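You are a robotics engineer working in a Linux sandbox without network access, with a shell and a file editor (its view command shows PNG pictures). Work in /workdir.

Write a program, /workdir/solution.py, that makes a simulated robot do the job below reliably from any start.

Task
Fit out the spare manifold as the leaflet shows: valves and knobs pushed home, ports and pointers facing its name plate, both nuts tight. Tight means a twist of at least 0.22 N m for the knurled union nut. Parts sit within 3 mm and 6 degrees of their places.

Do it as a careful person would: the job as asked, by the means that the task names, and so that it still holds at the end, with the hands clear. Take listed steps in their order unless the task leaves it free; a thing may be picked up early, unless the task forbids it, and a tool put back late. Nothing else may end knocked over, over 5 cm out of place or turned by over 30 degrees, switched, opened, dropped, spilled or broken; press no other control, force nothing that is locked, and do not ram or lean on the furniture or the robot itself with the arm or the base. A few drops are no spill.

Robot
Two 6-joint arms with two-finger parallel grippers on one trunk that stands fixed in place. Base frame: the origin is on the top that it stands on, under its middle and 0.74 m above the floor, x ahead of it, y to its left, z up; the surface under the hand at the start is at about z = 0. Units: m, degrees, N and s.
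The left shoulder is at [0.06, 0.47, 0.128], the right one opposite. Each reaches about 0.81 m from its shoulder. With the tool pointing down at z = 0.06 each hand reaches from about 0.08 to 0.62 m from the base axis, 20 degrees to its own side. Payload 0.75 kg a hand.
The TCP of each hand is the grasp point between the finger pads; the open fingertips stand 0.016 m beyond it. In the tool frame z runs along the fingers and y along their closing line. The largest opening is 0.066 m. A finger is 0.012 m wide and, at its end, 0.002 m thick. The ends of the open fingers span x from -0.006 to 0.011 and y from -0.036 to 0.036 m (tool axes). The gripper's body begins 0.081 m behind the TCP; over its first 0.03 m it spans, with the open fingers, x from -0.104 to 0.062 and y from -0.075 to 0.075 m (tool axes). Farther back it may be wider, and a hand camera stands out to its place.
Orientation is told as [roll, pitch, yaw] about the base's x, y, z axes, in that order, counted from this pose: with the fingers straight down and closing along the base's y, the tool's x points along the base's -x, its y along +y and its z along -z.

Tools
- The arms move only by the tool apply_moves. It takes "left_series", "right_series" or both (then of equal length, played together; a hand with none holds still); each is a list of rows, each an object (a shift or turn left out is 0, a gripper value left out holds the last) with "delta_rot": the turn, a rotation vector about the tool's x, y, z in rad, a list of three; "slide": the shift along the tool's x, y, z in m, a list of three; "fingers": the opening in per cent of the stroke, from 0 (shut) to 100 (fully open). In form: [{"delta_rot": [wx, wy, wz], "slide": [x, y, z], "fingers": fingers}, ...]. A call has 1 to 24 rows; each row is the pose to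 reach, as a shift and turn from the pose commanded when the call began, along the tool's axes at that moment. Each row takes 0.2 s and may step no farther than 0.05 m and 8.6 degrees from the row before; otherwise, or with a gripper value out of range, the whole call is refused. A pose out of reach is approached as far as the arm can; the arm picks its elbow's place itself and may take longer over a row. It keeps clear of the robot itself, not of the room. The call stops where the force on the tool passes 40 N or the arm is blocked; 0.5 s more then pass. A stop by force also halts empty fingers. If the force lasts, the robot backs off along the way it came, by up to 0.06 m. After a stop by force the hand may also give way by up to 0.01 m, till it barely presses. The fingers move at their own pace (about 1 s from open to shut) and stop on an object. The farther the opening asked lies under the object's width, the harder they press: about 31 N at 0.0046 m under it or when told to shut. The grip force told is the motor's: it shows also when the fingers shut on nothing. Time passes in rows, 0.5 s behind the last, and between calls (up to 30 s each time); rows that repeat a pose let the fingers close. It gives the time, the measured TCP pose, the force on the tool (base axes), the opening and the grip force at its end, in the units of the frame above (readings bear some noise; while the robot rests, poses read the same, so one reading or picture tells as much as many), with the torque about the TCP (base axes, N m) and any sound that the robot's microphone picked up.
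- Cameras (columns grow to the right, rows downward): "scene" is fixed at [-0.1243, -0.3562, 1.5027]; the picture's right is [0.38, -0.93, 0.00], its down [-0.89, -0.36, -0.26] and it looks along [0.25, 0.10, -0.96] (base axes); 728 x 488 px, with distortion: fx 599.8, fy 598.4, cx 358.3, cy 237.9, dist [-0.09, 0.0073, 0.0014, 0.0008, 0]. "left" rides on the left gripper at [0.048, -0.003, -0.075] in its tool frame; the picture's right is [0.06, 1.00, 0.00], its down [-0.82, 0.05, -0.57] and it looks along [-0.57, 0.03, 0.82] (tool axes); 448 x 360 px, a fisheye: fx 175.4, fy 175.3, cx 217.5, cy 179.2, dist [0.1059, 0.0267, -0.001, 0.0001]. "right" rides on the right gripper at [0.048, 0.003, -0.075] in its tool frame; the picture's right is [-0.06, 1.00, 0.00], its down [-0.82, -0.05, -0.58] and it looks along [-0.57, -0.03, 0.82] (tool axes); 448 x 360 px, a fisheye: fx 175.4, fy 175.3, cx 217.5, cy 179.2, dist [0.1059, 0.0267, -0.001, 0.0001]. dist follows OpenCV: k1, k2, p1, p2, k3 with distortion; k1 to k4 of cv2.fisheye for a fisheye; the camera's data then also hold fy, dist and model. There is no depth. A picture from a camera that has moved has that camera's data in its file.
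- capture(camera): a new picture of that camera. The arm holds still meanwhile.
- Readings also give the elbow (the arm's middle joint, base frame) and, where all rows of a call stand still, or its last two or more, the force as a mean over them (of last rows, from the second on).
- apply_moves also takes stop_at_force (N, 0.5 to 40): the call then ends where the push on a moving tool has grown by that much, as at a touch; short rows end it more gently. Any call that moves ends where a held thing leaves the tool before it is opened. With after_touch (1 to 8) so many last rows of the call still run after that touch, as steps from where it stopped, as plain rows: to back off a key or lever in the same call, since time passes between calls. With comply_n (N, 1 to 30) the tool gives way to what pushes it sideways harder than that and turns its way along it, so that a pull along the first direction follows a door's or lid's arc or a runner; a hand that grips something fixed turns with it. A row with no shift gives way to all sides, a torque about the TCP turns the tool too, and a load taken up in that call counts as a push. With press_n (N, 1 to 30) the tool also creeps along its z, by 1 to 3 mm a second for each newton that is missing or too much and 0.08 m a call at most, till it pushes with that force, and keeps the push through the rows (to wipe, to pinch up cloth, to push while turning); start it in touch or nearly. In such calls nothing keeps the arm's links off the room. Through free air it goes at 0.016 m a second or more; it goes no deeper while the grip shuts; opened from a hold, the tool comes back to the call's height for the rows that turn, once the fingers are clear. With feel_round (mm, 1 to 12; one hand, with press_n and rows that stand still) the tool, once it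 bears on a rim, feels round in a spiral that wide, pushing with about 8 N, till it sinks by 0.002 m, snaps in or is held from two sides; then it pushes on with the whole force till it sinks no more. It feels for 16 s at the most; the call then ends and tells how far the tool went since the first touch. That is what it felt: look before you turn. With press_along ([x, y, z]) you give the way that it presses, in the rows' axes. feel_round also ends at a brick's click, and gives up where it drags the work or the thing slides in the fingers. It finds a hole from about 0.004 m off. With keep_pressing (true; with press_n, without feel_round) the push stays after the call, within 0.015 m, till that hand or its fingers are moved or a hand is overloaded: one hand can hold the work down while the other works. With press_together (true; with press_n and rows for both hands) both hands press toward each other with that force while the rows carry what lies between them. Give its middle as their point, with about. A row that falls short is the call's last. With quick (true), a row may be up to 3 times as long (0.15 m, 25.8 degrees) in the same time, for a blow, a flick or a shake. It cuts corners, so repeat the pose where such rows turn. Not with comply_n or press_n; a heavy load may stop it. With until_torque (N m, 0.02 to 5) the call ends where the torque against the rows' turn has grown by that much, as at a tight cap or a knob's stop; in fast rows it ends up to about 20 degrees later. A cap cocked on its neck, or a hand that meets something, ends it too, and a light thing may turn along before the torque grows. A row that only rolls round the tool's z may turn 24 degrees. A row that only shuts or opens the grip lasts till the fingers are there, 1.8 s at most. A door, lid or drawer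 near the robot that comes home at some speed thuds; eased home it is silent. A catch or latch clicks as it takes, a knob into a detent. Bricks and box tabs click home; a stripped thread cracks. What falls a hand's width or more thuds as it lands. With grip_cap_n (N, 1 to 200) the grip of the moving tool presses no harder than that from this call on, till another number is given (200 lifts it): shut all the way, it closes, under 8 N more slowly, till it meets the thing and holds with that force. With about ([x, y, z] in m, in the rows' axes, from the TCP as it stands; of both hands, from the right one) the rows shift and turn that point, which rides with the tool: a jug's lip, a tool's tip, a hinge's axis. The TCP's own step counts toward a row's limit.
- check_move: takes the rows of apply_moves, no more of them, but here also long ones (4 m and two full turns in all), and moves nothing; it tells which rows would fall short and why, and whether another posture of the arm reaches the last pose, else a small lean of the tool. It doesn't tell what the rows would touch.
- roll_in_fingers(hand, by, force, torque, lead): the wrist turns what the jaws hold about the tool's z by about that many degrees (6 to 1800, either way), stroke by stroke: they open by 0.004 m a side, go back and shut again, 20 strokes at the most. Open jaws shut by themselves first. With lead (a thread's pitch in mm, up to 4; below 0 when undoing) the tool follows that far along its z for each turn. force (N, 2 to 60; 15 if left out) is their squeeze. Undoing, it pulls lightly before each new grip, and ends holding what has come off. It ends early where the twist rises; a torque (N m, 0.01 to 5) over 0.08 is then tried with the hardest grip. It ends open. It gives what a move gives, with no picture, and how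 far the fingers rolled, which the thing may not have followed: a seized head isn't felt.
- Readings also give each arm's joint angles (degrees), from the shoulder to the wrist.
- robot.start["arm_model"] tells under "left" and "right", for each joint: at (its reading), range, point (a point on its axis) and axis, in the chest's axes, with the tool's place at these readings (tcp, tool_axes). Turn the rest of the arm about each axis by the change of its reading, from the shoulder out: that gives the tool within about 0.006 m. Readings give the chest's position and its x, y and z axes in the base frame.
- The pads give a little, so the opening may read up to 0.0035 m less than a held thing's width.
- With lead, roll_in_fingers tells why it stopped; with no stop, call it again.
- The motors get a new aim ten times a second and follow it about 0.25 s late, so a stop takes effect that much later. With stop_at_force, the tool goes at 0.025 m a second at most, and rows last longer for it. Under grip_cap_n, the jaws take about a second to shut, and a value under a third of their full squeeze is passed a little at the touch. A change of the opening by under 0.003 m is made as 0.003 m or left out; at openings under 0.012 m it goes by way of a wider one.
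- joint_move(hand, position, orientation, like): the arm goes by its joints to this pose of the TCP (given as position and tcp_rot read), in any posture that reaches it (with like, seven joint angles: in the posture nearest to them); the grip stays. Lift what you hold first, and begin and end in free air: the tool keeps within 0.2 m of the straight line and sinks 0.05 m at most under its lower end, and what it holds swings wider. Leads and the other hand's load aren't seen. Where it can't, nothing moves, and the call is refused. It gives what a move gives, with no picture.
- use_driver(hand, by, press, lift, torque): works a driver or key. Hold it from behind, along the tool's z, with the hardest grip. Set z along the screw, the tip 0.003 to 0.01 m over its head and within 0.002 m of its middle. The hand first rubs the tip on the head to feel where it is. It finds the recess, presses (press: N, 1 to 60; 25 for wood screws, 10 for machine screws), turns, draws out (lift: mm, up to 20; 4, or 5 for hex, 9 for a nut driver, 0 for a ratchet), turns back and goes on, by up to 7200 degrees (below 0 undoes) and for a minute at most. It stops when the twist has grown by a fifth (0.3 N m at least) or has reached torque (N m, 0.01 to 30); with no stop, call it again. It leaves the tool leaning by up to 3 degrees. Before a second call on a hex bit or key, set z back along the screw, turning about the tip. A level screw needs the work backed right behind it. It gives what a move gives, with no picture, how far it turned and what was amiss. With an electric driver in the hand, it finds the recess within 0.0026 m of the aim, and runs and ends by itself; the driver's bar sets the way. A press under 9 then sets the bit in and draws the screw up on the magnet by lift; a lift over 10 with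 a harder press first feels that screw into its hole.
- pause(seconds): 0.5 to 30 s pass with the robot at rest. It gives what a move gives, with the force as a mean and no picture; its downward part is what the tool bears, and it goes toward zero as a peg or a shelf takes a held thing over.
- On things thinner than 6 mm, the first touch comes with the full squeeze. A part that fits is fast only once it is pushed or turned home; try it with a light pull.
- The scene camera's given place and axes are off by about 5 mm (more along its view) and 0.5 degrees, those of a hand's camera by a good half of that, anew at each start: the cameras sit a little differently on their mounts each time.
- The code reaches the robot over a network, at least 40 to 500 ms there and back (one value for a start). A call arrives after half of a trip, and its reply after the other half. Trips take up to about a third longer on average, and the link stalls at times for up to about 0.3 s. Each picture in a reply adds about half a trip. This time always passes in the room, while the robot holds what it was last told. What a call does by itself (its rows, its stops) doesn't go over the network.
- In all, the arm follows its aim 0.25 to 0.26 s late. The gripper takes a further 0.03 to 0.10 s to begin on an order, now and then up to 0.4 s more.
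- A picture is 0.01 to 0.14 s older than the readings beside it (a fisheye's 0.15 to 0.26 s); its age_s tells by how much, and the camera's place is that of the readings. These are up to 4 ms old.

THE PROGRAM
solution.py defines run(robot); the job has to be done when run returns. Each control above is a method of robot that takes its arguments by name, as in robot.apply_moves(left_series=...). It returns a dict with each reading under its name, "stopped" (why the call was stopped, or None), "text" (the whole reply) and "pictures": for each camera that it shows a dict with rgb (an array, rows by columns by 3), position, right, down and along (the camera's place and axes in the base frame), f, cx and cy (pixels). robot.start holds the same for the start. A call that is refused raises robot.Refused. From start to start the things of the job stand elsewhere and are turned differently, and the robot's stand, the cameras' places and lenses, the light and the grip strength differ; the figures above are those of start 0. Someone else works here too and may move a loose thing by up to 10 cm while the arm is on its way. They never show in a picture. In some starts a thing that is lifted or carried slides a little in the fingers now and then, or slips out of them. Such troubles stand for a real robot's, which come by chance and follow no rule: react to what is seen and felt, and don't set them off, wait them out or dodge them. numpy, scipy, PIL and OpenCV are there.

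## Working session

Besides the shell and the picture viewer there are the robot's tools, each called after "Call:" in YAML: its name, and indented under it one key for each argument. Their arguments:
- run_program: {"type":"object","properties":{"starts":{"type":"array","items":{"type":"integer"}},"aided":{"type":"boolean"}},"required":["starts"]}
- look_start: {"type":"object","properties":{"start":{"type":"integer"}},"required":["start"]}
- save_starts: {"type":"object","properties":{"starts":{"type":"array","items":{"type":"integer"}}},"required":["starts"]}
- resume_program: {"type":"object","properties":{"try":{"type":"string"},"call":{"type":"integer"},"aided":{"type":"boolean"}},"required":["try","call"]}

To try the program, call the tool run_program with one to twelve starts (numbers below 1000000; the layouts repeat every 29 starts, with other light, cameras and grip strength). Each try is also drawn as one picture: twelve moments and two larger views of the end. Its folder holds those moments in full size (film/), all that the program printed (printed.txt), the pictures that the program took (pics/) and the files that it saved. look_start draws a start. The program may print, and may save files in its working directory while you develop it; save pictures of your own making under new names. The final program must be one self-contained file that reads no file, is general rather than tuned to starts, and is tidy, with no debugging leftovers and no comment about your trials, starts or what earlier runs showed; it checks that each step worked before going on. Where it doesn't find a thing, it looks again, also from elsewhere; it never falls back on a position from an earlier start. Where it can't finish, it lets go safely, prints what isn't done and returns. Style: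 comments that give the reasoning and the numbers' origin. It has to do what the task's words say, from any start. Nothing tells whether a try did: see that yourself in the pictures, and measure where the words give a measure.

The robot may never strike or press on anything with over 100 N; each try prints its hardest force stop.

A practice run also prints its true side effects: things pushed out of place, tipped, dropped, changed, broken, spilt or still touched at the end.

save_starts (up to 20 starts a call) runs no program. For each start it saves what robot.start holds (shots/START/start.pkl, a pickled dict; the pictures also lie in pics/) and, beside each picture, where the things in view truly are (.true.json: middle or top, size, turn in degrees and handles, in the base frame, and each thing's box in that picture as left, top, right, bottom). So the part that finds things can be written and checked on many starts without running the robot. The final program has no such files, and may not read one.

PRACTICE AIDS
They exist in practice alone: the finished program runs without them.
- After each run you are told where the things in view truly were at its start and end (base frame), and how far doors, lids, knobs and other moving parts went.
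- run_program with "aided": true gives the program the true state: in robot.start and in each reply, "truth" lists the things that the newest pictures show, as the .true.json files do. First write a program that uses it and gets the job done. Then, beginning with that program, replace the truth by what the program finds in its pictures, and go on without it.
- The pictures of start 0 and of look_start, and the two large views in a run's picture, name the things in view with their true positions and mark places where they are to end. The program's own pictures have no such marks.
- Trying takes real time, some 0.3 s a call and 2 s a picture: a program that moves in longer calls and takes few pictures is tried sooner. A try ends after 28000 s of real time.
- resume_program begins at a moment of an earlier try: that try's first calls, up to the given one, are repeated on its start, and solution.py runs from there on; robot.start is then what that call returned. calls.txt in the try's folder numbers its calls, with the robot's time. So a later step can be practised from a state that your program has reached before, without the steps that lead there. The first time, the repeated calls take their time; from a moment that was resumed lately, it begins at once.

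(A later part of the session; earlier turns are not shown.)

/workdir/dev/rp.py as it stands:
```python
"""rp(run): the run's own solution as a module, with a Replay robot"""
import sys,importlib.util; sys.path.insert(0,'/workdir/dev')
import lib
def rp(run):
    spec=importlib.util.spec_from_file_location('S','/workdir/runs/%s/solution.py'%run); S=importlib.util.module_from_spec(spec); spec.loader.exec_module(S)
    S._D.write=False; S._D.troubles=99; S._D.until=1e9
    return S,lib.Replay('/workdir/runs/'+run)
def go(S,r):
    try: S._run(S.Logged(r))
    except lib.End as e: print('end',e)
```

```bash
cd /workdir; cat src/d_view.py src/b_shape.py
```

```text
# ---------------------------------------------------------------------------------------------
# Pictures, and fitting a shape's edges to them.
# ---------------------------------------------------------------------------------------------

class View:
    """One picture with its lens. pose is the camera's: x right, y down, z along the view."""

    def __init__(self, picture):
        self.rgb = picture['rgb']
        u, _, v = np.linalg.svd(np.array([picture['right'], picture['down'], picture['along']], float).T)
        self.pose = pose(u @ v, picture['position'])
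        self.focal = np.array([picture['f'], picture['fy']], np.float32)
        self.centre = np.array([picture['cx'], picture['cy']], np.float32)
        self.dist = [float(k) for k in picture['dist']]
        self.fisheye = picture['model'] == 'fisheye'
        self.arms = []                                           # the arms as they stood in it
        self.clear = np.zeros(self.rgb.shape[:2], np.uint8)      # 1 where the room can be seen
        self.clear[3:-3, 3:-3] = 1
        if self.fisheye:                                         # black beyond 228 px from the middle
            rows, columns = np.indices(self.clear.shape)
            self.clear[np.hypot(columns - self.centre[0], rows - self.centre[1]) > 218] = 0

    @property
    def eye(self):
        return self.pose[:3, 3]

    def pixels(self, X):
        """Where points given in the camera's axes show."""
        x, y, z, k = X[..., 0], X[..., 1], X[..., 2], self.dist
        if self.fisheye:
            r = np.maximum(np.sqrt(x * x + y * y), 1e-9)
            t = np.arctan2(r, z)
            s = t * t
            scale = t * (1 + s * (k[0] + s * (k[1] + s * (k[2] + s * k[3])))) / r
            a, b = x * scale, y * scale
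        else:
            x, y = x / z, y / z
            s = x * x + y * y
            scale = 1 + s * (k[0] + s * (k[1] + s * k[4]))
            a = x * scale + 2 * k[2] * x * y + k[3] * (s + 2 * x * x)
            b = y * scale + 2 * k[3] * x * y + k[2] * (s + 2 * y * y)
        return np.stack([a, b], -1) * self.focal + self.centre

    def project(self, points):
        return self.pixels(apply(inv(self.pose), points))

    def rays(self, uv):
        """The directions, in the room, in which these pixels look."""
        m = (np.asarray(uv, float) - self.centre) / self.focal
        if self.fisheye:
            r = np.maximum(norm(m), 1e-9)[..., None]
            t = np.linspace(0, 1.5, 300)
            t = np.interp(r, t * np.polyval([*self.dist[3::-1], 1], t * t), t)
            X = np.concatenate([m / r * np.sin(t), np.cos(t)], -1)
        else:
            X = np.concatenate([m, np.ones_like(m[..., :1])], -1)
            for _ in range(6):
                X[..., :2] += m - (self.pixels(X) - self.centre) / self.focal
        return unit(X) @ self.pose[:3, :3].T

    def shows(self, uv):
        return sample(self.clear, uv, cv2.INTER_NEAREST) > 0

    @functools.lru_cache(maxsize=6)
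    def slopes(self):
        """The slopes of the light across and down, and the gain that turns them into grey levels.
        The lens blurs light, not grey levels, so only the squared picture is steepest at an edge's true place."""
        light = cv2.GaussianBlur(np.square(self.rgb, dtype=np.float32), (0, 0), 0.6)
        gain = 0.5 / np.sqrt(light @ np.full(3, 1 / 3, np.float32) + 100)
        return cv2.Scharr(light, -1, 1, 0, scale=1 / 32), cv2.Scharr(light, -1, 0, 1, scale=1 / 32), gain

    def tones(self):
        """Logarithms of red over green, blue over green and brightness, counted from the grey bench."""
        r, g, b = cv2.split(np.log(cv2.GaussianBlur(self.rgb.astype(np.float32), (0, 0), 0.5) + 6))
        bright = (self.clear > 0) & (g >= np.percentile(g[self.clear > 0][::7], 40))
        # The colour casts stay within these bounds; the blue board and the green table don't.
        grey = bright & (abs(b - r) < 0.27) & (r + b - 2 * g > -0.2)
        return [tone - np.median(tone[grey if grey.any() else bright][::7]) for tone in (r - g, b - g, g)]

    def paints(self):
        """For each paint and pixel, how well the two agree (0 to 255); steel has no colour of its own."""
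        red, blue, light = self.tones()
        is_red = ramp(red, 0.15, 0.35) * ramp(blue + 1.3 * red, -0.2, 0)
        is_blue = ramp(blue - red, 0.55, 0.75)
        is_cream = ramp(-blue, 0.06, 0.13) * ramp(blue, -0.7, -0.5) * ramp(red, -0.1, -0.04) * (1 - is_red)
        is_dark = ramp(-light, 0.7, 1.1) * ramp(abs(blue - red), 0.35, 0.2)
        layers = [is_dark, is_red, is_blue, is_cream]
        return (255 * np.array([1 - np.max(layers, 0), *layers])).astype(np.uint8)

    def paint_at(self, paint, uv):
        return sample(self.paints[paint], uv) / np.float32(255)


def sample(image, uv, how=cv2.INTER_LINEAR):
    """The image's values at an array of pixel places of any shape; 0 outside."""
    flat = np.asarray(uv, np.float32).reshape(-1, 2)
    padded = np.zeros((len(flat) // 256 + 1, 256, 2), np.float32)
    padded.reshape(-1, 2)[:len(flat)] = flat.clip(-9, 9999)
    values = cv2.remap(image, padded, None, how).reshape(-1, *image.shape[2:])
    return values[:len(flat)].reshape(np.shape(uv)[:-1] + image.shape[2:])


class Edges:
    """The edges of a thing that a view should show, and the image edges near each."""

    def __init__(self, view, thing, others=(), gap=2.0):
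        self.view, self.to_camera = view, inv(view.pose) @ thing.pose
        P, tangents, outward, paint = thing.shape.edges(inv(self.to_camera)[:3, 3])
        uv, in_room = view.pixels(apply(self.to_camera, P)), apply(thing.pose, P)
        keep = np.flatnonzero(view.shows(uv))
        keep = keep[~hidden([thing], view.eye, in_room[keep], -0.25 * MM)]
        keep = keep[np.unique(np.floor(uv[keep] / gap) @ [1, 4096], return_index=True)[1]]
        keep = keep[~hidden([*others, *view.arms], view.eye, in_room[keep], 1.2 * MM)]
        self.points, self.paint, self.uv = P[keep], paint[keep].astype(int), uv[keep]
        self.outline = np.any(outward[keep] != 0, 1)
        # How each point's pixel moves with the point, along the thing's three axes.
        moved = view.pixels(apply(self.to_camera, self.points[:, None] + 1e-5 * np.eye(3)))
        motion = (moved - self.uv[:, None]) / 1e-5
        self.normals = unit(np.einsum('ni,nij->nj', tangents[keep], motion))[:, ::-1] * [1, -1]
        across = np.einsum('nij,nj->ni', motion, self.normals)
        side = np.where(np.sum(across * outward[keep], 1) < 0, -1, 1)[:, None]
        self.normals *= side
        self.jacobian = np.c_[across, np.cross(self.points, across)] * side    # px across the edge for a unit step

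    def search(self, reach, count=4):
        """The strongest image edges within reach across each edge: offsets (px) and strengths (0 to 1)."""
        offsets = np.arange(-reach - 0.5, reach + 0.75, 0.5)
        uv = self.uv[:, None] + offsets[:, None] * self.normals[:, None]
        gx, gy, gain = (sample(image, uv, cv2.INTER_CUBIC) for image in self.view.slopes())
        across = np.sum((gx * self.normals[:, :1, None] + gy * self.normals[:, 1:, None]) ** 2, -1) / 3
        aligned = across / (np.sum(gx * gx + gy * gy, -1) / 3 + 1e-6)
        g = np.sqrt(across)
        before, here, after = g[:, :-2], g[:, 1:-1], g[:, 2:]
        # Grain makes slopes of 1 to 2 grey levels a pixel; from 10 on an edge counts nearly in full.
        contrast = (here * gain[:, 1:-1]) ** 2
        strength = contrast / (contrast + 5.0 ** 2) * aligned[:, 1:-1] ** 3
        strength *= (here >= before) & (here > after) & self.view.shows(uv[:, 1:-1])
        places = offsets[1:-1] + 0.25 * (before - after) / np.minimum(before - 2 * here + after, -1e-6)
        best = np.argsort(-strength, 1)[:, :count]
        strength = np.take_along_axis(strength, best, 1)
        return np.where(strength > 0, np.take_along_axis(places, best, 1), 0), strength

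    def by_colour(self, offsets):
        """Rates image edges: a painted part's outline has that paint inside, and less of it outside."""
        weights = np.ones(offsets.shape)
        for paint in set(self.paint[self.outline]) - {STEEL}:
            these = self.outline & (self.paint == paint)
            uv, normals = self.uv[these, None], self.normals[these, None]
            inside, outside = (self.view.paint_at(paint, uv + (offsets[these, :, None] + px) * normals) for px in (-1.7, 2.2))
            weights[these] = 0.1 + 0.9 * ramp(inside - outside, 0, 0.4)
        return weights


EDGE_NOISE = 1.2   # px; some 0.3 px at each point, but neighbours err alike


def fit(views, thing, stiffness, reaches=(8, 4, 2), others=(), prior=None):
    """A copy of the thing, moved till its edges lie on those of the pictures.

    stiffness is the information matrix of the pose prior (the thing's if left out), in its own axes.
    The copy tells the count of its edge points, the share of them that found an edge, and the pictures' information matrix.
    """
    prior = thing.pose if prior is None else prior
    thing = thing.at(thing.pose)
    for reach in reaches:
        thing.count, thing.share, thing.information, gathered = 0, 0.0, np.zeros((6, 6)), []
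        for view in views:
            edges = Edges(view, thing, others, gap=2.0 if reach < 5 else 3.0)
            if len(edges.points) >= 8:
                offsets, strength = edges.search(reach)
                if thing.kind in SHAPES:
                    strength *= edges.by_colour(offsets)
                gathered.append((edges.jacobian, offsets, strength))
        if not gathered:
            break
        J, offsets, strength = (np.concatenate(arrays) for arrays in zip(*gathered))
        pull, step = stiffness @ step_between(thing.pose, prior), np.zeros(6)
        # Each point is drawn to the image edges near it, within a window that narrows as the pose settles.
        for sigma in np.geomspace(reach / 2, max(0.5, reach / 5), 8):
            likely = strength * np.exp(-0.5 * ((offsets - (J @ step)[:, None]) / sigma) ** 2)
            total = likely.sum(1)
            found, sure = (likely * offsets).sum(1) / (total + 1e-12), total / (total + 0.12)
            weight = sure / max(EDGE_NOISE, sigma) ** 2
            thing.information = J.T @ (J * weight[:, None])
            step = np.linalg.solve(thing.information + stiffness, J.T @ (weight * found) + pull)
        thing.pose, thing.count, thing.share = nudged(thing.pose, step), len(sure), sure.mean()
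    return thing


@functools.lru_cache(maxsize=3)
def edge_maps(view):
    """For eight directions, how near each pixel is to an edge across that direction."""
    gx, gy, gain = view.slopes()
    xx, xy, yy = ((a * b) @ np.full(3, 1 / 3, np.float32) * gain ** 2 for a, b in ((gx, gx), (gx, gy), (gy, gy)))
    maps = []
    for phi in np.arange(8) * np.pi / 8:
        c, s = np.float32(np.cos(phi)), np.float32(np.sin(phi))
        across = c * c * xx + 2 * c * s * xy + s * s * yy
        strength = across / (across + 6.0 ** 2) * np.square(np.square(across / (xx + yy + 1e-6))) * view.clear
        maps.append(cv2.GaussianBlur(cv2.dilate(strength, np.ones((3, 3))), (0, 0), 2))
    return np.array(maps)


def sweep(views, thing, pivot, spread, others=(), count=3000):
    """Copies of the thing worth fitting, best first: it is tried at random steps of that spread in the axes of pivot."""
    prepared = []
    for view in views:
        edges = Edges(view, thing, others, gap=7.0)
        bins = np.round(heading(edges.normals) * 8 / np.pi).astype(int) % 8
        # Long parallel edges would outvote the few that fix the place along them.
        weight = (np.bincount(bins, minlength=8)[bins] + 10.0) ** -0.5
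        prepared.append((view, apply(inv(pivot) @ thing.pose, edges.points), bins, weight, edge_maps(view)))

    def rate(steps):
        poses = pose(about(2, steps[:, 5]) @ about(1, steps[:, 4]) @ about(0, steps[:, 3]), steps[:, :3])
        score = 0
        for view, points, bins, weight, maps in prepared:
            T = (inv(view.pose) @ pivot @ poses).astype(np.float32)
            uv = view.pixels(points.astype(np.float32) @ T[:, :3, :3].transpose(0, 2, 1) + T[:, None, :3, 3])
            uv = np.round(uv.clip(0, np.float32(maps.shape[:0:-1]) - 1)).astype(int)
            score = score + maps[bins, uv[..., 1], uv[..., 0]] @ weight
        return score, poses

    random = np.random.default_rng(0)
    steps = random.normal(size=(count, 6)) * spread
    steps = steps[np.argsort(-np.concatenate([rate(some)[0] for some in np.array_split(steps, count // 500)]))[:8]]
    for scale in (0.25, 0.12, 0.06):
        tries = steps[:, None] + random.normal(size=(len(steps), 60, 6)) * spread * scale
        tries[:, 0] = steps
        steps = tries[np.arange(len(steps)), rate(tries.reshape(-1, 6))[0].reshape(len(steps), -1).argmax(1)]
    scores, poses = rate(steps)
    return [thing.at(pivot @ T @ inv(pivot) @ thing.pose) for T in poses[np.argsort(-scores)]]


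def best_of(fitted):
    return max(fitted, key=lambda thing: thing.share)


def loosely(thing, mm, degrees):
    """The information matrix for a thing whose middle and turn are known so well in the room's axes."""
    return known_to(mm, degrees, shift(*-thing.middle) @ thing.pose)
# ---------------------------------------------------------------------------------------------
# Shapes: unions of cone frusta and boxes, which can tell their visible edges and what they hide.
# ---------------------------------------------------------------------------------------------

STEEL, DARK, RED, BLUE, CREAM = range(5)   # paints


class Shape:
    """Built from sizes in mm; everything it returns is in m, in the shape's own axes."""

    def __init__(self, spacing=1.0):
        self.spacing = spacing
        self.cones = np.zeros((0, 17))     # rotation (9), origin (3), r0, z0, r1, z1, paint
        self.boxes = np.zeros((0, 7))      # middle (3), half sizes (3), paint
        self.marks = np.zeros((0, 13))     # fixed edge points: place, tangent, two face normals, paint

    def _mark(self, points, tangents, normal_a, normal_b, paint):
        columns = np.broadcast_arrays(points * MM, tangents, normal_a, normal_b)
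        self.marks = np.vstack([self.marks, np.c_[np.hstack(columns), np.full(len(points), paint)]])
        return self

    def circle(self, r, z, at=(0, 0, 0), R=np.eye(3), normals=((0, 1), (0, 1)), paint=STEEL):
        """A round edge; normals are those of its two faces as (outward, upward)."""
        n = max(8, int(2 * np.pi * r / self.spacing))
        phi = np.arange(n) * 2 * np.pi / n
        out = np.c_[np.cos(phi), np.sin(phi), np.zeros(n)] @ R.T
        faces = [a * out + b * R[:, 2] for a, b in normals]
        return self._mark(at + r * out + z * R[:, 2], np.cross(R[:, 2], out), *faces, paint)

    def line(self, a, b, normal_a=EZ, normal_b=EZ, paint=STEEL):
        a, b = np.array(a, float), np.array(b, float)
        n = max(2, int(norm(b - a) / self.spacing))
        return self._mark(a + (np.arange(n)[:, None] + 0.5) / n * (b - a), unit(b - a), normal_a, normal_b, paint)

    def rectangle(self, low, high, z):
        corners = [(low[0], low[1], z), (high[0], low[1], z), (high[0], high[1], z), (low[0], high[1], z)]
        for a, b in zip(corners, corners[1:] + corners[:1]):
            self.line(a, b)
        return self

    def lathe(self, profile, at=(0, 0, 0), R=np.eye(3), paint=STEEL):
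        """A turned body about z from (radius, height) corners, listed from the bottom up."""
        corners = np.array([(0, profile[0][1]), *profile, (0, profile[-1][1])], float)
        normals = unit(np.diff(corners, axis=0)[:, ::-1] * [1, -1])
        for i, (r, z) in enumerate(corners[1:-1]):
            self.circle(r, z, at, R, normals[i:i + 2], paint)
        for a, b in zip(corners, corners[1:]):
            if b[1] > a[1]:
                self.cones = np.vstack([self.cones, np.r_[R.ravel(), np.r_[at, a, b] * MM, paint]])
        return self

    def rod(self, a, b, r):
        return self.lathe([(r, 0), (r, norm(b - a))], a, swing(EZ, unit(b - a)))

    def bulk(self, low, high, paint=STEEL):
        """A box that takes up room but shows no edges."""
        self.boxes = np.vstack([self.boxes, np.r_[np.add(low, high) / 2 * MM, np.subtract(high, low) / 2 * MM, paint]])
        return self

    def box(self, low, high, paint=STEEL):
        middle, half = np.add(low, high) / 2, np.subtract(high, low) / 2
        for along, u, v in ((EX, EY, EZ), (EY, EZ, EX), (EZ, EX, EY)):
            for su, sv in itertools.product((1, -1), repeat=2):
                c = middle + (su * u + sv * v) * half
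                self.line(c - along * half, c + along * half, su * u, sv * v, paint)
        return self.bulk(low, high, paint)

    def _frusta(self):
        return self.cones[:, :9].reshape(-1, 3, 3), self.cones[:, 9:12], *self.cones[:, 12:].T

    def _outlines(self, eye):
        """Points on the lines along which the frusta turn away from the eye."""
        R, origin, r0, z0, r1, z1, paint = self._frusta()
        e = np.einsum('mij,mi->mj', R, eye - origin)
        slope = (r1 - r0) / (z1 - z0)
        cosine = (r0 + slope * (e[:, 2] - z0)) / np.maximum(np.hypot(e[:, 0], e[:, 1]), 1e-9)
        counts = np.where(abs(cosine) < 0.98, np.round((z1 - z0) / (self.spacing * MM)), 0).astype(int)
        m = np.repeat(np.arange(len(counts)), counts)
        part = (np.arange(len(m)) - (np.cumsum(counts) - counts)[m] + 0.5) / counts[m]
        m, part, side = np.r_[m, m], np.r_[part, part], np.repeat([1, -1], len(m))
        phi = heading(e[m]) + side * np.arccos(cosine[m])
        out, up = np.cos(phi)[:, None] * R[m, :, 0] + np.sin(phi)[:, None] * R[m, :, 1], R[m, :, 2]
        rise, k = (part * (z1 - z0)[m])[:, None], slope[m, None]
        points = origin[m] + (r0[m, None] + k * rise) * out + (z0[m, None] + rise) * up
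        return points, unit(up + k * out), unit(out - k * up), paint[m]

    def edges(self, eye):
        """Edge points that face the eye: places, tangents, outward normals (0 at creases), paints."""
        P, a, b = self.marks[:, :3], self.marks[:, 6:9], self.marks[:, 9:12]
        sight = unit(eye - P)
        fa, fb = np.sum(a * sight, 1), np.sum(b * sight, 1)
        outline = fa * fb < 0
        # A blunt crease, or one on a dark thing, shows too little contrast to be of use.
        crisp = (np.sum(a * b, 1) < 0.65) & (self.marks[:, 12] != DARK)
        keep = (np.maximum(fa, fb) > 0) & (outline | crisp | np.all(a == b, 1))
        paint = np.where(np.maximum(fa, fb) < 0.4, STEEL, self.marks[:, 12])       # at a grazing angle any paint shines like steel
        fixed = P[keep], self.marks[keep, 3:6], ((a + b) * outline[:, None])[keep], paint[keep]
        return [np.concatenate(pair) for pair in zip(fixed, self._outlines(eye))]

    def depths(self, eye, directions, grow=0.0):
        """How far along each ray it enters each frustum and box, grown by that much; inf for a miss."""
        R, origin, r0, z0, r1, z1, _ = self._frusta()
        ex, ey, ez = np.einsum('mij,mi->jm', R, eye - origin)
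        dx, dy, dz = (directions @ R[:, :, i].T for i in range(3))
        dz = np.where(abs(dz) < 1e-9, 1e-9, dz)
        ta, tb = (z0 - max(grow, 0) - ez) / dz, (z1 + max(grow, 0) - ez) / dz
        near, away = np.maximum(np.minimum(ta, tb), 0), np.maximum(ta, tb)
        slope = (r1 - r0) / (z1 - z0)
        radius, widening = r0 + grow + slope * (ez - z0), slope * dz
        # Inside the endless cone, a t^2 + 2 b t + c is negative.
        a, b = dx * dx + dy * dy - widening ** 2, dx * ex + dy * ey - radius * widening
        c = ex * ex + ey * ey - radius ** 2
        root = b * b - a * c
        side = np.where(root > 0, c / (np.sqrt(abs(root)) - b + 1e-15), -1)
        entry = np.where((a * near + 2 * b) * near + c < 0, near, side)
        found = [np.where((near <= entry) & (entry < away), entry, np.inf)]
        safe = np.where(abs(directions) < 1e-9, 1e-9, directions)
        for box in self.boxes:
            middle, half = (box[:3] - eye) / safe, (box[3:6] + grow) / abs(safe)
            entry = np.maximum((middle - half).max(1), 0)
            found.append(np.where(entry < (middle + half).min(1), entry, np.inf))
        return np.column_stack(found)

    def paints_seen(self, eye, directions):
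        """The paint that each ray meets first; -1 for a miss."""
        depths = self.depths(eye, directions)
        paints = np.r_[self.cones[:, -1], self.boxes[:, -1]].astype(int)
        return np.where(np.isfinite(depths.min(1)), paints[depths.argmin(1)], -1)

    def distances(self, points):
        """How far each point lies outside each frustum and box (below 0: inside)."""
        R, origin, r0, z0, r1, z1, _ = self._frusta()
        x, y, z = (points @ R[:, :, i].T - np.sum(origin * R[:, :, i], 1) for i in range(3))
        out, up, dr, dz = np.sqrt(x * x + y * y) - r0, z - z0, r1 - r0, z1 - z0
        along = np.clip((out * dr + up * dz) / (dr * dr + dz * dz), 0, 1)
        aside, past = out - along * dr, np.maximum(-up, up - dz)
        to_side, to_end = aside ** 2 + (up - along * dz) ** 2, np.maximum(out - dr * (2 * up > dz), 0) ** 2 + past ** 2
        found = [np.sqrt(np.minimum(to_side, to_end)) * np.where((aside < 0) & (past < 0), -1, 1)]
        for box in self.boxes:
            beyond = abs(points - box[:3]) - box[3:6]
            found.append(norm(np.maximum(beyond, 0)) + np.minimum(beyond.max(1), 0))
        return np.column_stack(found)

    def bounds(self):
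        """The middle and the half sizes of a box round the shape."""
        middles, halves = self.boxes[:, :3], self.boxes[:, 3:6]
        points = np.vstack([self.marks[:, :3], middles - halves, middles + halves])
        return (points.min(0) + points.max(0)) / 2, np.ptp(points, axis=0) / 2

    def skin(self):
        """Points spread over the shape's surface, some 7 mm apart, each with its paint."""
        found = []
        for R, origin, r0, z0, r1, z1, paint in zip(*self._frusta()):
            for part in np.linspace(0, 1, int((z1 - z0) / (9 * MM)) + 2):
                r, z = r0 + part * (r1 - r0), z0 + part * (z1 - z0)
                found += [(*(origin + R @ (r * np.cos(phi), r * np.sin(phi), z)), paint) for phi in np.arange(12) * 30 * DEG]
        for box in self.boxes:
            found += [(*(box[:3] + box[3:6] * signs), box[6]) for signs in itertools.product((-1, 0, 1), repeat=3)]
        found = np.array(found)
        found = found[self.distances(found[:, :3]).min(1) > -0.5 * MM]
        return found[np.unique(np.round(found[:, :3] / (4 * MM)), axis=0, return_index=True)[1]]


class Squashed(Shape):
    """A shape as it looks when pressed to that share of its width, along a direction through a point."""

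    def __init__(self, shape, point, direction, share):
        vars(self).update(vars(shape))
        A = np.eye(3) - (1 - share) * np.outer(direction, direction)
        self.press = pose(A, point - A @ point)
        self.undo = np.linalg.inv(self.press)

    def edges(self, eye):
        points, tangents, outward, paint = super().edges(apply(self.undo, eye))
        return apply(self.press, points), tangents @ self.press[:3, :3], outward, paint

    def depths(self, eye, directions, grow=0.0):
        return super().depths(apply(self.undo, eye), directions @ self.undo[:3, :3], grow)


class Thing:
    """A shape at a pose."""

    def __init__(self, kind, shape, T):
        self.kind, self.shape, self.pose = kind, shape, T
        self.failed = []                       # the tool's turns in the grasps that went wrong where it lies
        self.troubles, self.looked_after = 0, False

    @property
    def middle(self):
        return apply(self.pose, self.shape.bounds[0])

    @property
    def radius(self):
        return norm(self.shape.bounds[1])

    @property
    def skin(self):
        return apply(self.pose, self.shape.skin[:, :3])

    def at(self, T):
        return Thing(self.kind, self.shape, T)


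def first_hits(things, eye, rays, grow=0.0):
    """How far along each ray the nearest of the things lies; inf where it meets none."""
    found = np.full(len(rays), np.inf)
    for thing in things:
        way, radius = thing.middle - eye, thing.radius + 2 * abs(grow)
        near = np.flatnonzero(way @ way - np.maximum(rays @ way, 0) ** 2 < radius ** 2)
        if len(near):
            R = thing.pose[:3, :3]
            depths = thing.shape.depths((eye - thing.pose[:3, 3]) @ R, rays[near] @ R, grow)
            found[near] = np.minimum(found[near], depths.min(1, initial=np.inf))
    return found


def hidden(things, eye, points, grow=0.0):
    """Which of the points the things hide from the eye."""
    return first_hits(things, eye, unit(points - eye), grow) < norm(points - eye) - 0.8 * MM


def gaps(spheres, things, bench=True):
    """How far each point, or sphere (x, y, z, radius), is from the things and the bench top, up to 20 mm."""
    flat = spheres.reshape(-1, spheres.shape[-1])
    centres, radii = np.ascontiguousarray(flat[:, :3]), flat[:, 3:].sum(1)
    found = np.minimum(centres[:, 2] - radii if bench else np.ones(len(flat)), 20 * MM)
    for thing in things:
        middle, half = thing.shape.bounds
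        R, origin = thing.pose[:3, :3], thing.pose[:3, 3]
        near = np.arange(len(flat))
        for axis in (2, 0, 1):
            along = centres[near] @ R[:, axis] - origin @ R[:, axis]
            near = near[abs(along - middle[axis]) - half[axis] - radii[near] < found[near]]
        if len(near):
            distances = thing.shape.distances((centres[near] - origin) @ R).min(1)
            found[near] = np.minimum(found[near], distances - radii[near])
    return found.reshape(spheres.shape[:-1])
```

```bash
cd /workdir; cat src/g_find.py | sed -n 1,140p; cat dev/snap.py; cat dev/t56.py
```

```text
# ---------------------------------------------------------------------------------------------
# Finding loose parts: guesses from a map of the bench, then a fit of each guess to the pictures.
# ---------------------------------------------------------------------------------------------

COUNTS = {'valve': 4, 'nut': 2, 'knob': 4, 'plug': 1, 'ring': 2, 'nipple': 1}
SURE = {'valve': 0.5, 'nut': 0.42, 'knob': 0.33, 'plug': 0.48, 'ring': 0.42, 'nipple': 0.46}
CELL = 2 * MM                                  # of the map
LEVELS = (12 * MM, 40 * MM)                    # the middles of lying parts, and of standing or raised ones


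def grounded(part):
    """The part's pose with its middle over the origin and its lowest point on the bench."""
    return shift(*-part.middle[:2], -apply(part.pose, part.shape.marks[:, :3])[:, 2].min()) @ part.pose


def resting(kind, tilt, roll):
    """An upright knob rests on its head, with its stem in a hole."""
    T = grounded(Thing(kind, SHAPES[kind], pitch(tilt * DEG) @ yaw(roll * DEG)))
    return shift(z=-STEM_LENGTH * MM * (kind == 'knob' and not tilt)) @ T


# The ways in which each part can rest: its axis' tilt and its roll about that axis, in degrees,
# and what it costs to put it down so, since it might roll or topple.
RESTS = {kind: [(resting(kind, tilt, roll), cost) for tilt, roll, cost in ways] for kind, ways in {
    'ring': [(0, 0, 0)], 'plug': [(0, 0, 0), (101, 0, 1.5)], 'nipple': [(0, 0, 0), (101, 0, 1.5)],
    'nut': [(0, 0, 0), (90, 0, 3), (180, 0, np.inf)],
    'valve': [(90, 90, 0), (90, -90, 0), (0, 0, np.inf), (180, 0, np.inf)],
    'knob': [(90, 62, 0), (90, -62, 0), (90, 180, np.inf), (180, 0, np.inf), (0, 0, np.inf)]}.items()}


def is_round(kind):
    return kind not in ('valve', 'knob')


@functools.cache
def templates(kind):
    """For each rest and every 15 degrees: the pose, and for each paint a kernel that matches it on the map."""
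    shape = SHAPES[kind]
    half = int(norm(shape.bounds[1]) / CELL) + 4
    cells = np.dstack([*np.mgrid[-half:half + 1, -half:half + 1] * CELL, np.zeros((2 * half + 1,) * 2)])
    made = []
    for rest, _ in RESTS[kind]:
        eye = apply(inv(rest), EZ)
        seen = shape.paints_seen(eye, unit(apply(inv(rest), cells.reshape(-1, 3)) - eye)).reshape(cells.shape[:2])
        kernels = {}
        for paint in set(seen[seen > STEEL]) or {STEEL}:
            inside = (seen == paint).astype(np.float32)
            around = cv2.dilate(inside, cv2.getStructuringElement(cv2.MORPH_ELLIPSE, (9, 9)))
            around -= cv2.dilate(inside, np.ones((3, 3)))
            # The knob's small pointer shows less surely than its body.
            weight = 1 if kind != 'knob' else 0.35 if paint == RED else 0.65
            kernels[paint] = weight * (inside / inside.sum() - around / around.sum())
        for degrees in range(0, 1 if is_round(kind) and abs(rest[2, 2]) > 0.99 else 360, 15):
            M = cv2.getRotationMatrix2D((half, half), degrees, 1)
            made.append((yaw(degrees * DEG) @ rest, {paint: cv2.warpAffine(k, M, k.shape) for paint, k in kernels.items()}))
    return made


def open_to_level(view, level, things):
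    """1 for the pixels whose rays come down to that level unhindered."""
    rows, columns = view.clear.shape
    uv = np.dstack(np.meshgrid(np.arange(1.5, columns, 4), np.arange(1.5, rows, 4)))
    rays = view.rays(uv.reshape(-1, 2))
    depths = first_hits([*things, *view.arms], view.eye, rays, 2 * MM)
    free = view.eye[2] + np.minimum(depths, 9) * rays[:, 2] < level
    return view.clear * cv2.resize(free.reshape(uv.shape[:2]).astype(np.uint8), (columns, rows), interpolation=cv2.INTER_NEAREST)


def widened(mask, cells):
    return cv2.dilate(mask.astype(np.uint8), cv2.getStructuringElement(cv2.MORPH_ELLIPSE, (2 * cells + 1,) * 2)) > 0


class BenchMap:
    """The paints of several views, laid onto one level; the layer for steel holds fine contrast."""

    def __init__(self, views, low, high, level, things):
        x, y = np.meshgrid(*(np.arange(a, b, CELL) for a, b in zip(low, high)), indexing='ij')
        self.points = np.dstack([x, y, np.full(x.shape, level)]).astype(np.float32)
        self.paints, self.seen = np.zeros((5, *x.shape), np.float32), np.zeros(x.shape, np.float32)
        for view in views:
            sight = self.points - view.eye.astype(np.float32)
            squares = np.einsum('ijk,ijk->ij', sight, sight)
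            steep = np.nonzero((sight[..., 2] ** 2 > 0.3 * squares) & (sight @ view.pose[:3, 2] > 0))
            uv = view.project(self.points[steep])
            # Near and steep views count most; the latter show a tall thing where it stands.
            weight = sample(open_to_level(view, level, things), uv, cv2.INTER_NEAREST) * (sight[steep][:, 2] ** 2 / squares[steep]) ** 3
            weight *= (view.focal[0] / 500) ** 2 / squares[steep]
            gx, gy, gain = view.slopes()
            contrast = np.sqrt((gx * gx + gy * gy) @ np.full(3, 1 / 3, np.float32)) * gain
            steel = ramp(contrast, 3, 10) * cv2.erode(view.paints[STEEL], np.ones((5, 5)))
            for layer, image in zip(self.paints, (steel, *view.paints[1:])):
                layer[steep] += weight * sample(image, uv) / 255
            self.seen[steep] += weight
        self.paints /= self.seen + 0.01
        # The outlines of the known things have contrast too; the manifold's plate has lettering, and is dark itself.
        outlines = self.cells(np.vstack([apply(thing.pose, thing.shape.marks[:, :3]) for thing in things if thing.kind == 'board']
                                        + [np.zeros((0, 3))]))
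        plate = (abs(x) < 0.047) & (abs(y) < 0.198)
        self.paints[STEEL, widened(outlines, 3) | widened(self.seen < 0.01, 5) | widened(plate, 2)] = 0
        self.paints[DARK, plate] *= level > LEVELS[0]
        self.taken = np.zeros(x.shape, bool)
        for thing in things:
            if thing.kind in SHAPES:
                self.erase(thing)

    def cells(self, points):
        """A mask of the cells under these points."""
        edges = (np.arange(n + 1) * CELL + low - CELL / 2 for n, low in zip(self.seen.shape, self.points[0, 0]))
        return np.histogram2d(points[:, 0], points[:, 1], list(edges))[0] > 0

    def erase(self, part):
        covered = widened(self.cells(part.skin), 3)
        self.taken |= covered
        self.paints[STEEL, widened(covered, 3)] = 0
        for paint in set(part.shape.skin[:, 3].astype(int)):
            self.paints[paint, covered] = 0

    def guesses(self, kinds):
        """The places that look most like one of those parts, one by one; for each, a few unlike poses."""
        made = [(kind, *template) for kind in kinds for template in templates(kind)]
        scores = [sum(cv2.filter2D(self.paints[paint], -1, kernel) for paint, kernel in kernels.items()).astype(np.float16)
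                  for _, _, kernels in made]
        best = np.zeros(self.seen.shape, np.float32)
        for score in scores:
            np.maximum(best, score, out=best)
        while (best := best * ~self.taken).max() > 0.1:          # parts score from 0.15 on
            i, j = np.unravel_index(best.argmax(), best.shape)
            near = np.s_[max(i - 4, 0):i + 5, max(j - 4, 0):j + 5]
            found = []
            for k in np.argsort([-score[near].max() for score in scores]):
                kind, T = made[k][0], shift(*self.points[near].reshape(-1, 3)[scores[k][near].argmax(), :2]) @ made[k][1]
                axes, like = [2] if is_round(kind) else [0, 2], [guess.pose for guess in found if guess.kind == kind]
                # A standing part is always worth a try: seen from the side, it is smeared on the map.
                if (len(like) < 4 or abs(T[2, 2]) > 0.99 and is_round(kind)) and all(
                        angle_between(T[:3, axes].T, other[:3, axes].T).max() > 35 * DEG for other in like):
                    found.append(Thing(kind, SHAPES[kind], T))
            yield found
            cv2.circle(best, (int(j), int(i)), 14 if 'valve' in kinds else 10, 0, -1)


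"""at(run, fn, call): replays the run till function fn is entered at or after that call; gives (S, args, r)"""
from rp import *
import numpy as np, glob, ast
class Stop(BaseException): pass
def at(run,fn,call):
    S,r=rp(run); G={}; F=getattr(S,fn)
    def g(*a,**k):
        if S._D.n>=call: G['a']=a; raise Stop()
        return F(*a,**k)
    setattr(S,fn,g)
    try: go(S,r)
    except Stop: pass
    setattr(S,fn,F)
    return S,G.get('a'),r
def renew(S,*names):
    """takes these top-level functions/constants from the present sources"""
    for f in sorted(glob.glob('/workdir/src/*.py')):
        for node in ast.parse(open(f).read()).body:
            nm=getattr(node,'name',None) or (isinstance(node,ast.Assign) and ast.unparse(node.targets[0]))
            if nm in names: exec(compile(ast.Module([node],[]),f,'exec'),vars(S))
"""later sights that changed the in-hand pose: error before / after"""
import glob,re,sys,numpy as np
for f in sorted(glob.glob('runs/0[23]*/dbg.txt')):
    if f<'runs/'+sys.argv[1] or '035_start165' in f: continue
    n=0;prev=None
    for l in open(f):
        if m:=re.search(r'take \w+ \w+\[.*lean (\d+)',l): n=0; lean=m[1]; sunk=0
        if 'sunk' in l or 'press' in l: sunk=1
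        m=re.search(r'held w([\d.]+) vs plan \[(.*?)\] vs last \[(.*?)\] (\w+)\[(.*?)\] tilt(\d+).* s([\d.]+)\(e([\d.]+).*err\[(.*?)\] tt(\d+)',l)
        if m:
            n+=1; d=np.array(m[3].split(),float); e=np.array(m[9].split(),float)
            if n>1 and abs(d).max()>.3: print(f.split('/')[1].replace('_start','/'),l.split()[0],m[4],'lean',lean,'look',n,'sunk' if sunk else '    ','d %.1f mm %.0f deg'%(np.linalg.norm(d[:3]),np.linalg.norm(d[3:])),'s',m[7],'tilt',m[6],'true',m[10],'err %.1f (was %.1f)'%(np.linalg.norm(e),prev))
            prev=np.linalg.norm(e)
```

```bash
cd /workdir; cat src/f_room.py; cat src/i_plan.py
```

```text
# ---------------------------------------------------------------------------------------------
# The room: what stands where, ways through it, and places to look from.
# ---------------------------------------------------------------------------------------------

class Trouble(Exception):
    """A step did not work out; the job goes on from what can then be seen."""


# Where a hand may go first, and come from last, on its way: outward from the shoulder, to its left, and up.
# The low ones bring a load out from under the side ports of the fitted valves.
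DETOURS = [(0, 0, 0.04), (-0.01, 0, 0.08), (-0.03, 0, 0.13), (-0.07, 0, 0.18), (-0.13, 0, 0.22), (0.08, 0, 0.15), (-0.1, 0, 0.08),
           *((out, side * way, up) for out, side, up in ((-0.06, 0.13, 0.17), (0.03, 0.13, 0.17), (0, 0.08, 0.03), (-0.06, 0.06, 0.02))
             for way in (-1, 1))]


def raised(q, detour):
    """The joint angles with the hand so displaced, as far as their ranges allow."""
    return np.clip(inverse(shift(*about(2, q[0]) @ detour) @ forward(q)), LOWEST, HIGHEST)


def as_load(part):
    return None if part is None else np.c_[part.skin, np.full(len(part.skin), MM)]


# Directions for the tool to look in: every 45 degrees about its z, at slants up to 54 degrees.
OUTLOOKS = np.array([yaw(towards) @ pitch(np.pi - slant * DEG) @ yaw(spin)
                     for slant in (0, 18, 36, 54) for towards in np.arange(12 if slant else 1) * 30 * DEG
                     for spin in np.arange(8) * 45 * DEG])
SIGHT = unit(np.array([-0.2, 0, 1]))           # in tool axes, a line from the camera that passes clear of the fingertips


class Room:
    """Both arms and all that stands on the bench. One arm works at a time, while the other is parked."""

    def __init__(self, robot):
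        self.link = Link(robot)
        self.arms = [Arm(self.link, name) for name in ('left', 'right')]
        self.fixed, self.parts = [], []          # the manifold, the scenery and the robot's stand; the job's parts
        self.working = None                      # the arm that isn't parked
        self.lost = []                           # missing parts as last seen; they may yet be there, so the arms keep clear
        self.fallen = None                       # a part that has slipped out, where it was last held
        self.searches = 0                        # how often the bench has been gone over for what is missing now
        self.random = np.random.default_rng(0)

    def things(self, *without):
        return [thing for thing in self.fixed + self.parts if thing not in without]

    def forget(self, part):
        self.parts.remove(part)
        self.lost.append(part)

    def other(self, arm):
        return self.arms[arm is self.arms[0]]

    def park(self, arm):
        self.travel(arm, inverse(PARKED))
        self.working = None

    def route(self, arm, goal, width):
        """Joint angles to go through to the goal: straight there, or with either end raised first."""
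        things = self.things() + self.lost + [self.other(arm).body(with_hand=True)]
        load = as_load(arm.load)
        ends = np.array([arm.q, goal])
        places, room = forward(ends)[:, :3, 3], arm.room_at(ends, width, things, load)

        @functools.cache
        def spare(a, b):
            """The least that a leg leaves beyond the 12 mm wanted; near its ends less will do."""
            q = between(np.array(a), np.array(b), 0.012, 4 * DEG)
            away = norm(forward(q)[:, None, :3, 3] - places)
            wanted = np.minimum((room - 0.3 * abs(room) - MM + 0.15 * away).min(1), 0.012)
            return (arm.room_at(q, width, things, load) - wanted).min()

        starts, goals = ([tuple(q)] + [tuple(raised(q, detour)) for detour in DETOURS] for q in ends)
        ways = [(starts[0], a, b, goals[0]) for a in starts for b in goals]
        ways.sort(key=lambda way: (abs(np.diff(way, axis=0)) @ [0.3, 1, 1, 0.1, 0.1, 0.05]).sum())
        for least in (0, -0.006):
            for way in ways:
                if all(spare(way[i], way[i + 1]) >= least for i in (0, 2, 1)):
                    return [np.array(q) for before, q in zip(way, way[1:]) if q != before]
        raise Trouble(f'the {arm.name} arm finds no way')

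    def travel(self, arm, goal, width=None, rest=0):
        """Take the arm to these joint angles; each leg is a call of its own, so that no corner is cut."""
        if self.working not in (None, arm):
            self.park(self.working)
        self.working = arm
        width = None if arm.load else width
        legs = self.route(arm, goal, max(arm.width, width or 0))
        for q in legs:
            if arm.swing_to(q, width=width, rest=rest if q is legs[-1] else 0):
                raise Trouble(f'the {arm.name} arm was stopped on its way')

    def viewpoint(self, arm, point, distance, unlike=(), slant=0.0):
        """Joint angles for a free sight of the point, near that slant and from another side than the views in unlike."""
        sights = OUTLOOKS[:, :3, :3] @ SIGHT
        eyes = point - distance * sights
        tools = pose(p=eyes) @ OUTLOOKS @ shift(*-arm.mount[:3, 3])
        q = arm.solve(tools)
        cost = strain(q) + 2 * abs(angle_between(sights, -EZ) - slant) + 0.25 * abs(q - arm.q).max(1)
        cost[tools[:, 2, 3] < 0.07] = np.inf     # stay above all that may lie there unseen
        for view in unlike:
            cost += 3 * ramp(angle_between(sights, point - view.eye), 40 * DEG, 10 * DEG)
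        things = self.things() + self.lost + [self.other(arm).body(with_hand=True)] * (self.working in (None, arm))
        # What lies at the point itself doesn't count as hiding it.
        screens = [thing for thing in self.things() if thing.kind != 'unexplored' and norm(thing.middle - point) > 0.02]
        order = np.argsort(cost)[:min(np.isfinite(cost).sum(), 96)]
        for some in np.array_split(order, len(order) // 12 + 1):
            for i in some[arm.room_at(q[some], FULL_OPENING, things, as_load(arm.load)) > 0.012]:
                if not hidden(screens, eyes[i], point[None] - 0.02 * sights[i], 4 * MM)[0]:
                    return q[i], cost[i]
        return None, np.inf

    def look(self, arm):
        """A picture from the hand; where the manifold shows in it, that corrects the arm's calibration."""
        view = arm.look()
        view.arms.append(self.other(arm).body(with_hand=True))
        others = self.parts + ([arm.load.at(arm.tool @ arm.load.pose)] if arm.load else [])
        if len(Edges(view, MANIFOLD, others, gap=7.0).points) < 30:
            return view
        # Till it is calibrated, the camera may be off by 6 degrees, or 20 px.
        tries = sweep([view], MANIFOLD, view.pose, spread_of(8, 3.5))[:3] if len(arm.sightings) < 4 else [MANIFOLD]
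        seen = best_of(fit([view], guess, known_to(20, 6), (6, 3, 2), others) for guess in tries)
        if seen.share > 0.45:
            arm.calibrate(view, seen)
            arm.local = inv(fit([view], MANIFOLD, known_to(0.8, 0.25, inv(view.pose)), (3, 2), others).pose)
            view.pose = arm.local @ view.pose
        return view

    def look_at(self, point, distance, arms=None, unlike=(), slant=0.0):
        """A picture of the point from whichever of the arms has the best sight of it; None if none has any."""
        options = [(arm, *self.viewpoint(arm, point, distance, unlike, slant)) for arm in arms or self.arms]
        arm, q, _ = min(options, key=lambda option: option[2] + 0.7 * (option[0] is not self.working))
        if q is None:
            return None
        self.travel(arm, q, FULL_OPENING, rest=1)
        return self.look(arm)
# ---------------------------------------------------------------------------------------------
# Planning: which hand takes a part, by which grasp, and where it sets it down.
# ---------------------------------------------------------------------------------------------

BACK, LIFT = 0.055, 0.05                       # the hand comes and goes along its z; a part is lifted straight up
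NARROW, WIDE = 8 * MM, 16 * MM                 # how much wider than the part the fingers open
# The round bands by which a part can be held, in mm: place along its axis (or another), width, how
# far the fingertips reach past that axis; and a cost for those that hold it less well.
BANDS = {'ring': [(0, 26, 3.5, 0), (0, 26, 2.5, 0.8)], 'nut': [(15, 40, 8, 0), (17, 40, 4, 1), (10, 40, 4, 1)],
         'plug': [(25, 13.9, 8, 0), (25, 13.9, 4.5, 0.6), (33, 13.9, 4.5, 1.2)],
         'nipple': [(25, 13.4, 8, 0), (25, 13.4, 4.5, 0.6), (32, 13, 4.5, 1.2)],
         'valve': [(14, 30, 8, 0), (7, 30, 7, 0.6), (14, 30, 3.5, 1), (70, 30, 7, 0.8), (44, 28, 7, 1.5, SIDE_PORT)],
         'knob': [(7, 28.8, 5.5, 0), (7, 28.8, 3.5, 1), (-12, 9.5, 4.5, 1.5)]}
GRASP = np.dtype([('pose', float, (4, 4)), ('band', float, (4, 4)), ('width', float), ('cost', float)])
TURNS = np.arange(-165, 181, 15) * DEG


def grasp_table(poses, width, band=np.eye(4), cost=0.0):
    """Grasps as records: the tool's and the band's poses in the part's axes, the band's width, and the cost."""
    table = np.zeros(len(poses), GRASP)
    table['pose'], table['band'], table['width'], table['cost'] = poses, band, width, cost
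    return table


@functools.cache
def grasps_of(kind):
    """The fingers close across a band, from any side and at any lean to its axis, wherever they clear the part itself."""
    side, lean = (a.ravel() for a in np.meshgrid(TURNS, TURNS))
    part, tables = [Thing(kind, SHAPES[kind], np.eye(4))], []
    for height, width, reach, cost, *axis in BANDS[kind]:
        band = (axis[0] if axis else np.eye(4)) @ shift(z=height * MM)
        poses = band @ yaw(side) @ pitch(np.pi + lean) @ shift(-PAD_X * MM, 0, (reach - TIP_Z) * MM)
        # A lean above 0 puts the camera on the side of the part's foot, where it sees less of the seat.
        table = grasp_table(poses, width * MM, band, cost + 0.3 * ramp(abs(lean), 0, np.pi / 2) * (1 + (lean > 0)))
        for wider, back, least in ((0, 0, -0.3), (NARROW, 0, 2), (NARROW, 12, 2), (NARROW, 24, 2)):
            hand = np.vstack([fingers_at(width * MM + wider), BODY])
            table = table[gaps(placed(table['pose'] @ shift(z=-back * MM), hand), part, bench=False).min(1) > least * MM]
        tables.append(table)
    return np.concatenate(tables)


def hold_costs(arm, poses, grasps, things, lift=LIFT):
    """What it costs to hold a part at each of the poses (rows) by each of the grasps (columns); inf where it can't be."""
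    tools = (poses[:, None] @ grasps['pose']).reshape(-1, 4, 4)
    widths = np.tile(grasps['width'], len(poses)) + NARROW
    cost = np.full(len(tools), np.inf)
    downward = np.flatnonzero(tools[:, 2, 2] < 0.05)
    for some in np.array_split(downward, len(downward) // 400 + 1):
        q = arm.solve(tools[some])
        some, q = some[joint_margin(q) > 0], q[joint_margin(q) > 0]
        some = some[arm.room_at(q, widths[some], things) > 0.3 * MM]
        # The way in along the tool's z, and the way up.
        way = np.concatenate([tools[some, None] @ shift(z=-BACK * np.array([0.07, 0.25, 0.6, 1])),
                              shift(z=lift * np.array([0.4, 1])) @ tools[some, None]], 1)
        q = arm.solve(way)
        spare = arm.room_at(q, widths[some, None], things).min(1)
        smooth = np.ptp(q, axis=1).max(1) < 40 * DEG
        total = strain(q).max(1) + 4 * ramp(spare, 9 * MM, 0) ** 2 + 0.6 * ramp(tools[some, 2, 2], -1, 0)
        total += 3 * ramp(arm.leeway(q[:, 0]), 15 * MM, 0)
        cost[some] = np.where(smooth & (spare > 0.3 * MM), total, np.inf)
    return cost.reshape(len(poses), len(grasps))


def holds_of(room, part, things):
    """Each arm with the best grasps by which it can take the part, the taking added to their cost."""
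    holds = []
    for arm in room.arms:
        grasps = grasps_of(part.kind).copy()
        grasps['cost'] += hold_costs(arm, part.pose[None], grasps, things)[0]
        if not on_bench(part):                 # the shut fingers must not take hold of its seat as well
            grasps['cost'][gaps(placed(part.pose @ grasps['pose'], fingers_at(grasps['width'])), things).min(1) < 0] = np.inf
        for R in part.failed:
            alike = np.trace(R.T @ part.pose[:3, :3] @ grasps['pose'][:, :3, :3], axis1=1, axis2=2)
            grasps['cost'] += 2 * ramp(alike, 2, 2.9)                # from 60 down to 18 degrees apart
        grasps = grasps[np.argsort(grasps['cost'])[:150]]
        holds.append((arm, grasps[np.isfinite(grasps['cost'])]))
    return holds


def taking_cost(holds, rank=0):
    """The cost of the best grasp, or of the one that has so many better ones."""
    return np.sort(np.concatenate([np.full(rank + 1, np.inf), *(grasps['cost'] for _, grasps in holds)]))[rank]


class Goals:
    """Poses at which a part is to be let go, each with a cost. On a seat, it first touches
    higher up by entry, and has gone in far enough when it is no higher than by play."""

    def __init__(self, poses, costs, entry=0.0, play=np.inf):
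        self.poses, self.costs, self.entry, self.play = poses, costs, entry, play

    def rate(self, arm, grasps, things, higher=0.0):
        return hold_costs(arm, shift(z=higher) @ self.poses, grasps, things, self.entry + 0.018) + self.costs[:, None] + grasps['cost']


class Plan:
    def __init__(self, cost=np.inf, arm=None, grasp=None, goals=None):
        self.cost, self.arm, self.grasp, self.goals = cost, arm, grasp, goals


def cheapest(plans):
    return min(plans, key=lambda plan: plan.cost, default=Plan())


def direct_plan(room, holds, goals, things):
    """The best way to one of the goals; holds lists the arms, each with the grasps that it could have."""
    plans = []
    for arm, grasps in holds:
        costs = goals.rate(arm, grasps, things).min(0, initial=np.inf)
        if len(costs):
            plans.append(Plan(costs.min() + 0.3 * (arm is not room.working), arm, grasps[costs.argmin()], goals))
    return cheapest(plans)


def free_places(room, kind, things, count=300):
    """Random places on the bare bench where such a part could be put down; half of them lie where both hands reach."""
    ways = [(rest @ yaw(roll * is_round(kind)), cost) for rest, cost in RESTS[kind] if np.isfinite(cost) for roll in TURNS]
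    # As a last resort, a part that has slid is lowered from straight above, as far as it or the fingers allow.
    ways += [(shift(z=gap) @ grounded(arm.load.at(pitch(np.pi) @ arm.load.pose)), 30 + 300 * gap)
             for arm in room.arms if arm.load for gap in (0, 6 * MM, 16 * MM)] * len(TURNS)
    poses, costs = (np.array(column) for column in zip(*(ways[i] for i in room.random.integers(len(ways), size=4 * count))))
    # The bench ends 0.3 m in front of the manifold.
    x, y, turned = room.random.uniform((-0.2, -0.42, -np.pi), (0.2, 0.42, np.pi), (4 * count, 3)).T
    y[::2] = y[::2] / 3 + room.arms[0].base[1, 3]
    poses = shift(x, y) @ yaw(turned) @ poses
    outline = placed(poses, SHAPES[kind].skin[::3, :3]) * (1, 1, 0)
    spare = np.minimum(*(gaps(outline + z * EZ, things, bench=False).min(1) for z in (3 * MM, 30 * MM)))
    free = np.flatnonzero(spare > 10 * MM)[:count]
    return Goals(poses[free], costs[free] + ramp(spare[free], 20 * MM, 10 * MM))


def staging_plan(room, kind, holds, goals, things):
    """The best way to put a part down so that it can be taken on to the goals, by either hand and a new grasp."""
    places = free_places(room, kind, things)
    there = np.min([places.rate(arm, grasps, things).min(1, initial=np.inf) for arm, grasps in holds], 0)
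    shoulder = min((arm.shoulder[:3, 3] for arm in room.arms), key=lambda at: norm(at - goals.poses[0, :3, 3]))
    too_far = 20 * np.maximum(norm(places.poses[:, :3, 3] - shoulder) - 0.52, 0)
    best = np.argsort(there + too_far)[:min(np.isfinite(there).sum(), 40)]
    onward = [15 + too_far[best]]                # where no grasp leads on, it has at least come nearer
    for arm in room.arms:
        take = hold_costs(arm, places.poses[best], grasps_of(kind), things)
        used = np.flatnonzero(np.isfinite(take).any(0))
        onward.append((take[:, used] + goals.rate(arm, grasps_of(kind)[used], things).min(0)).min(1, initial=np.inf))
    # Each further grasp is one more chance of a slip.
    return direct_plan(room, holds, Goals(places.poses[best], places.costs[best] + np.min(onward, 0) + 2), things)


def plan_for(room, kind, holds, goals, things):
    plan = direct_plan(room, holds, goals, things)
    return plan if plan.cost < 6 else cheapest([plan, staging_plan(room, kind, holds, goals, things)])
```

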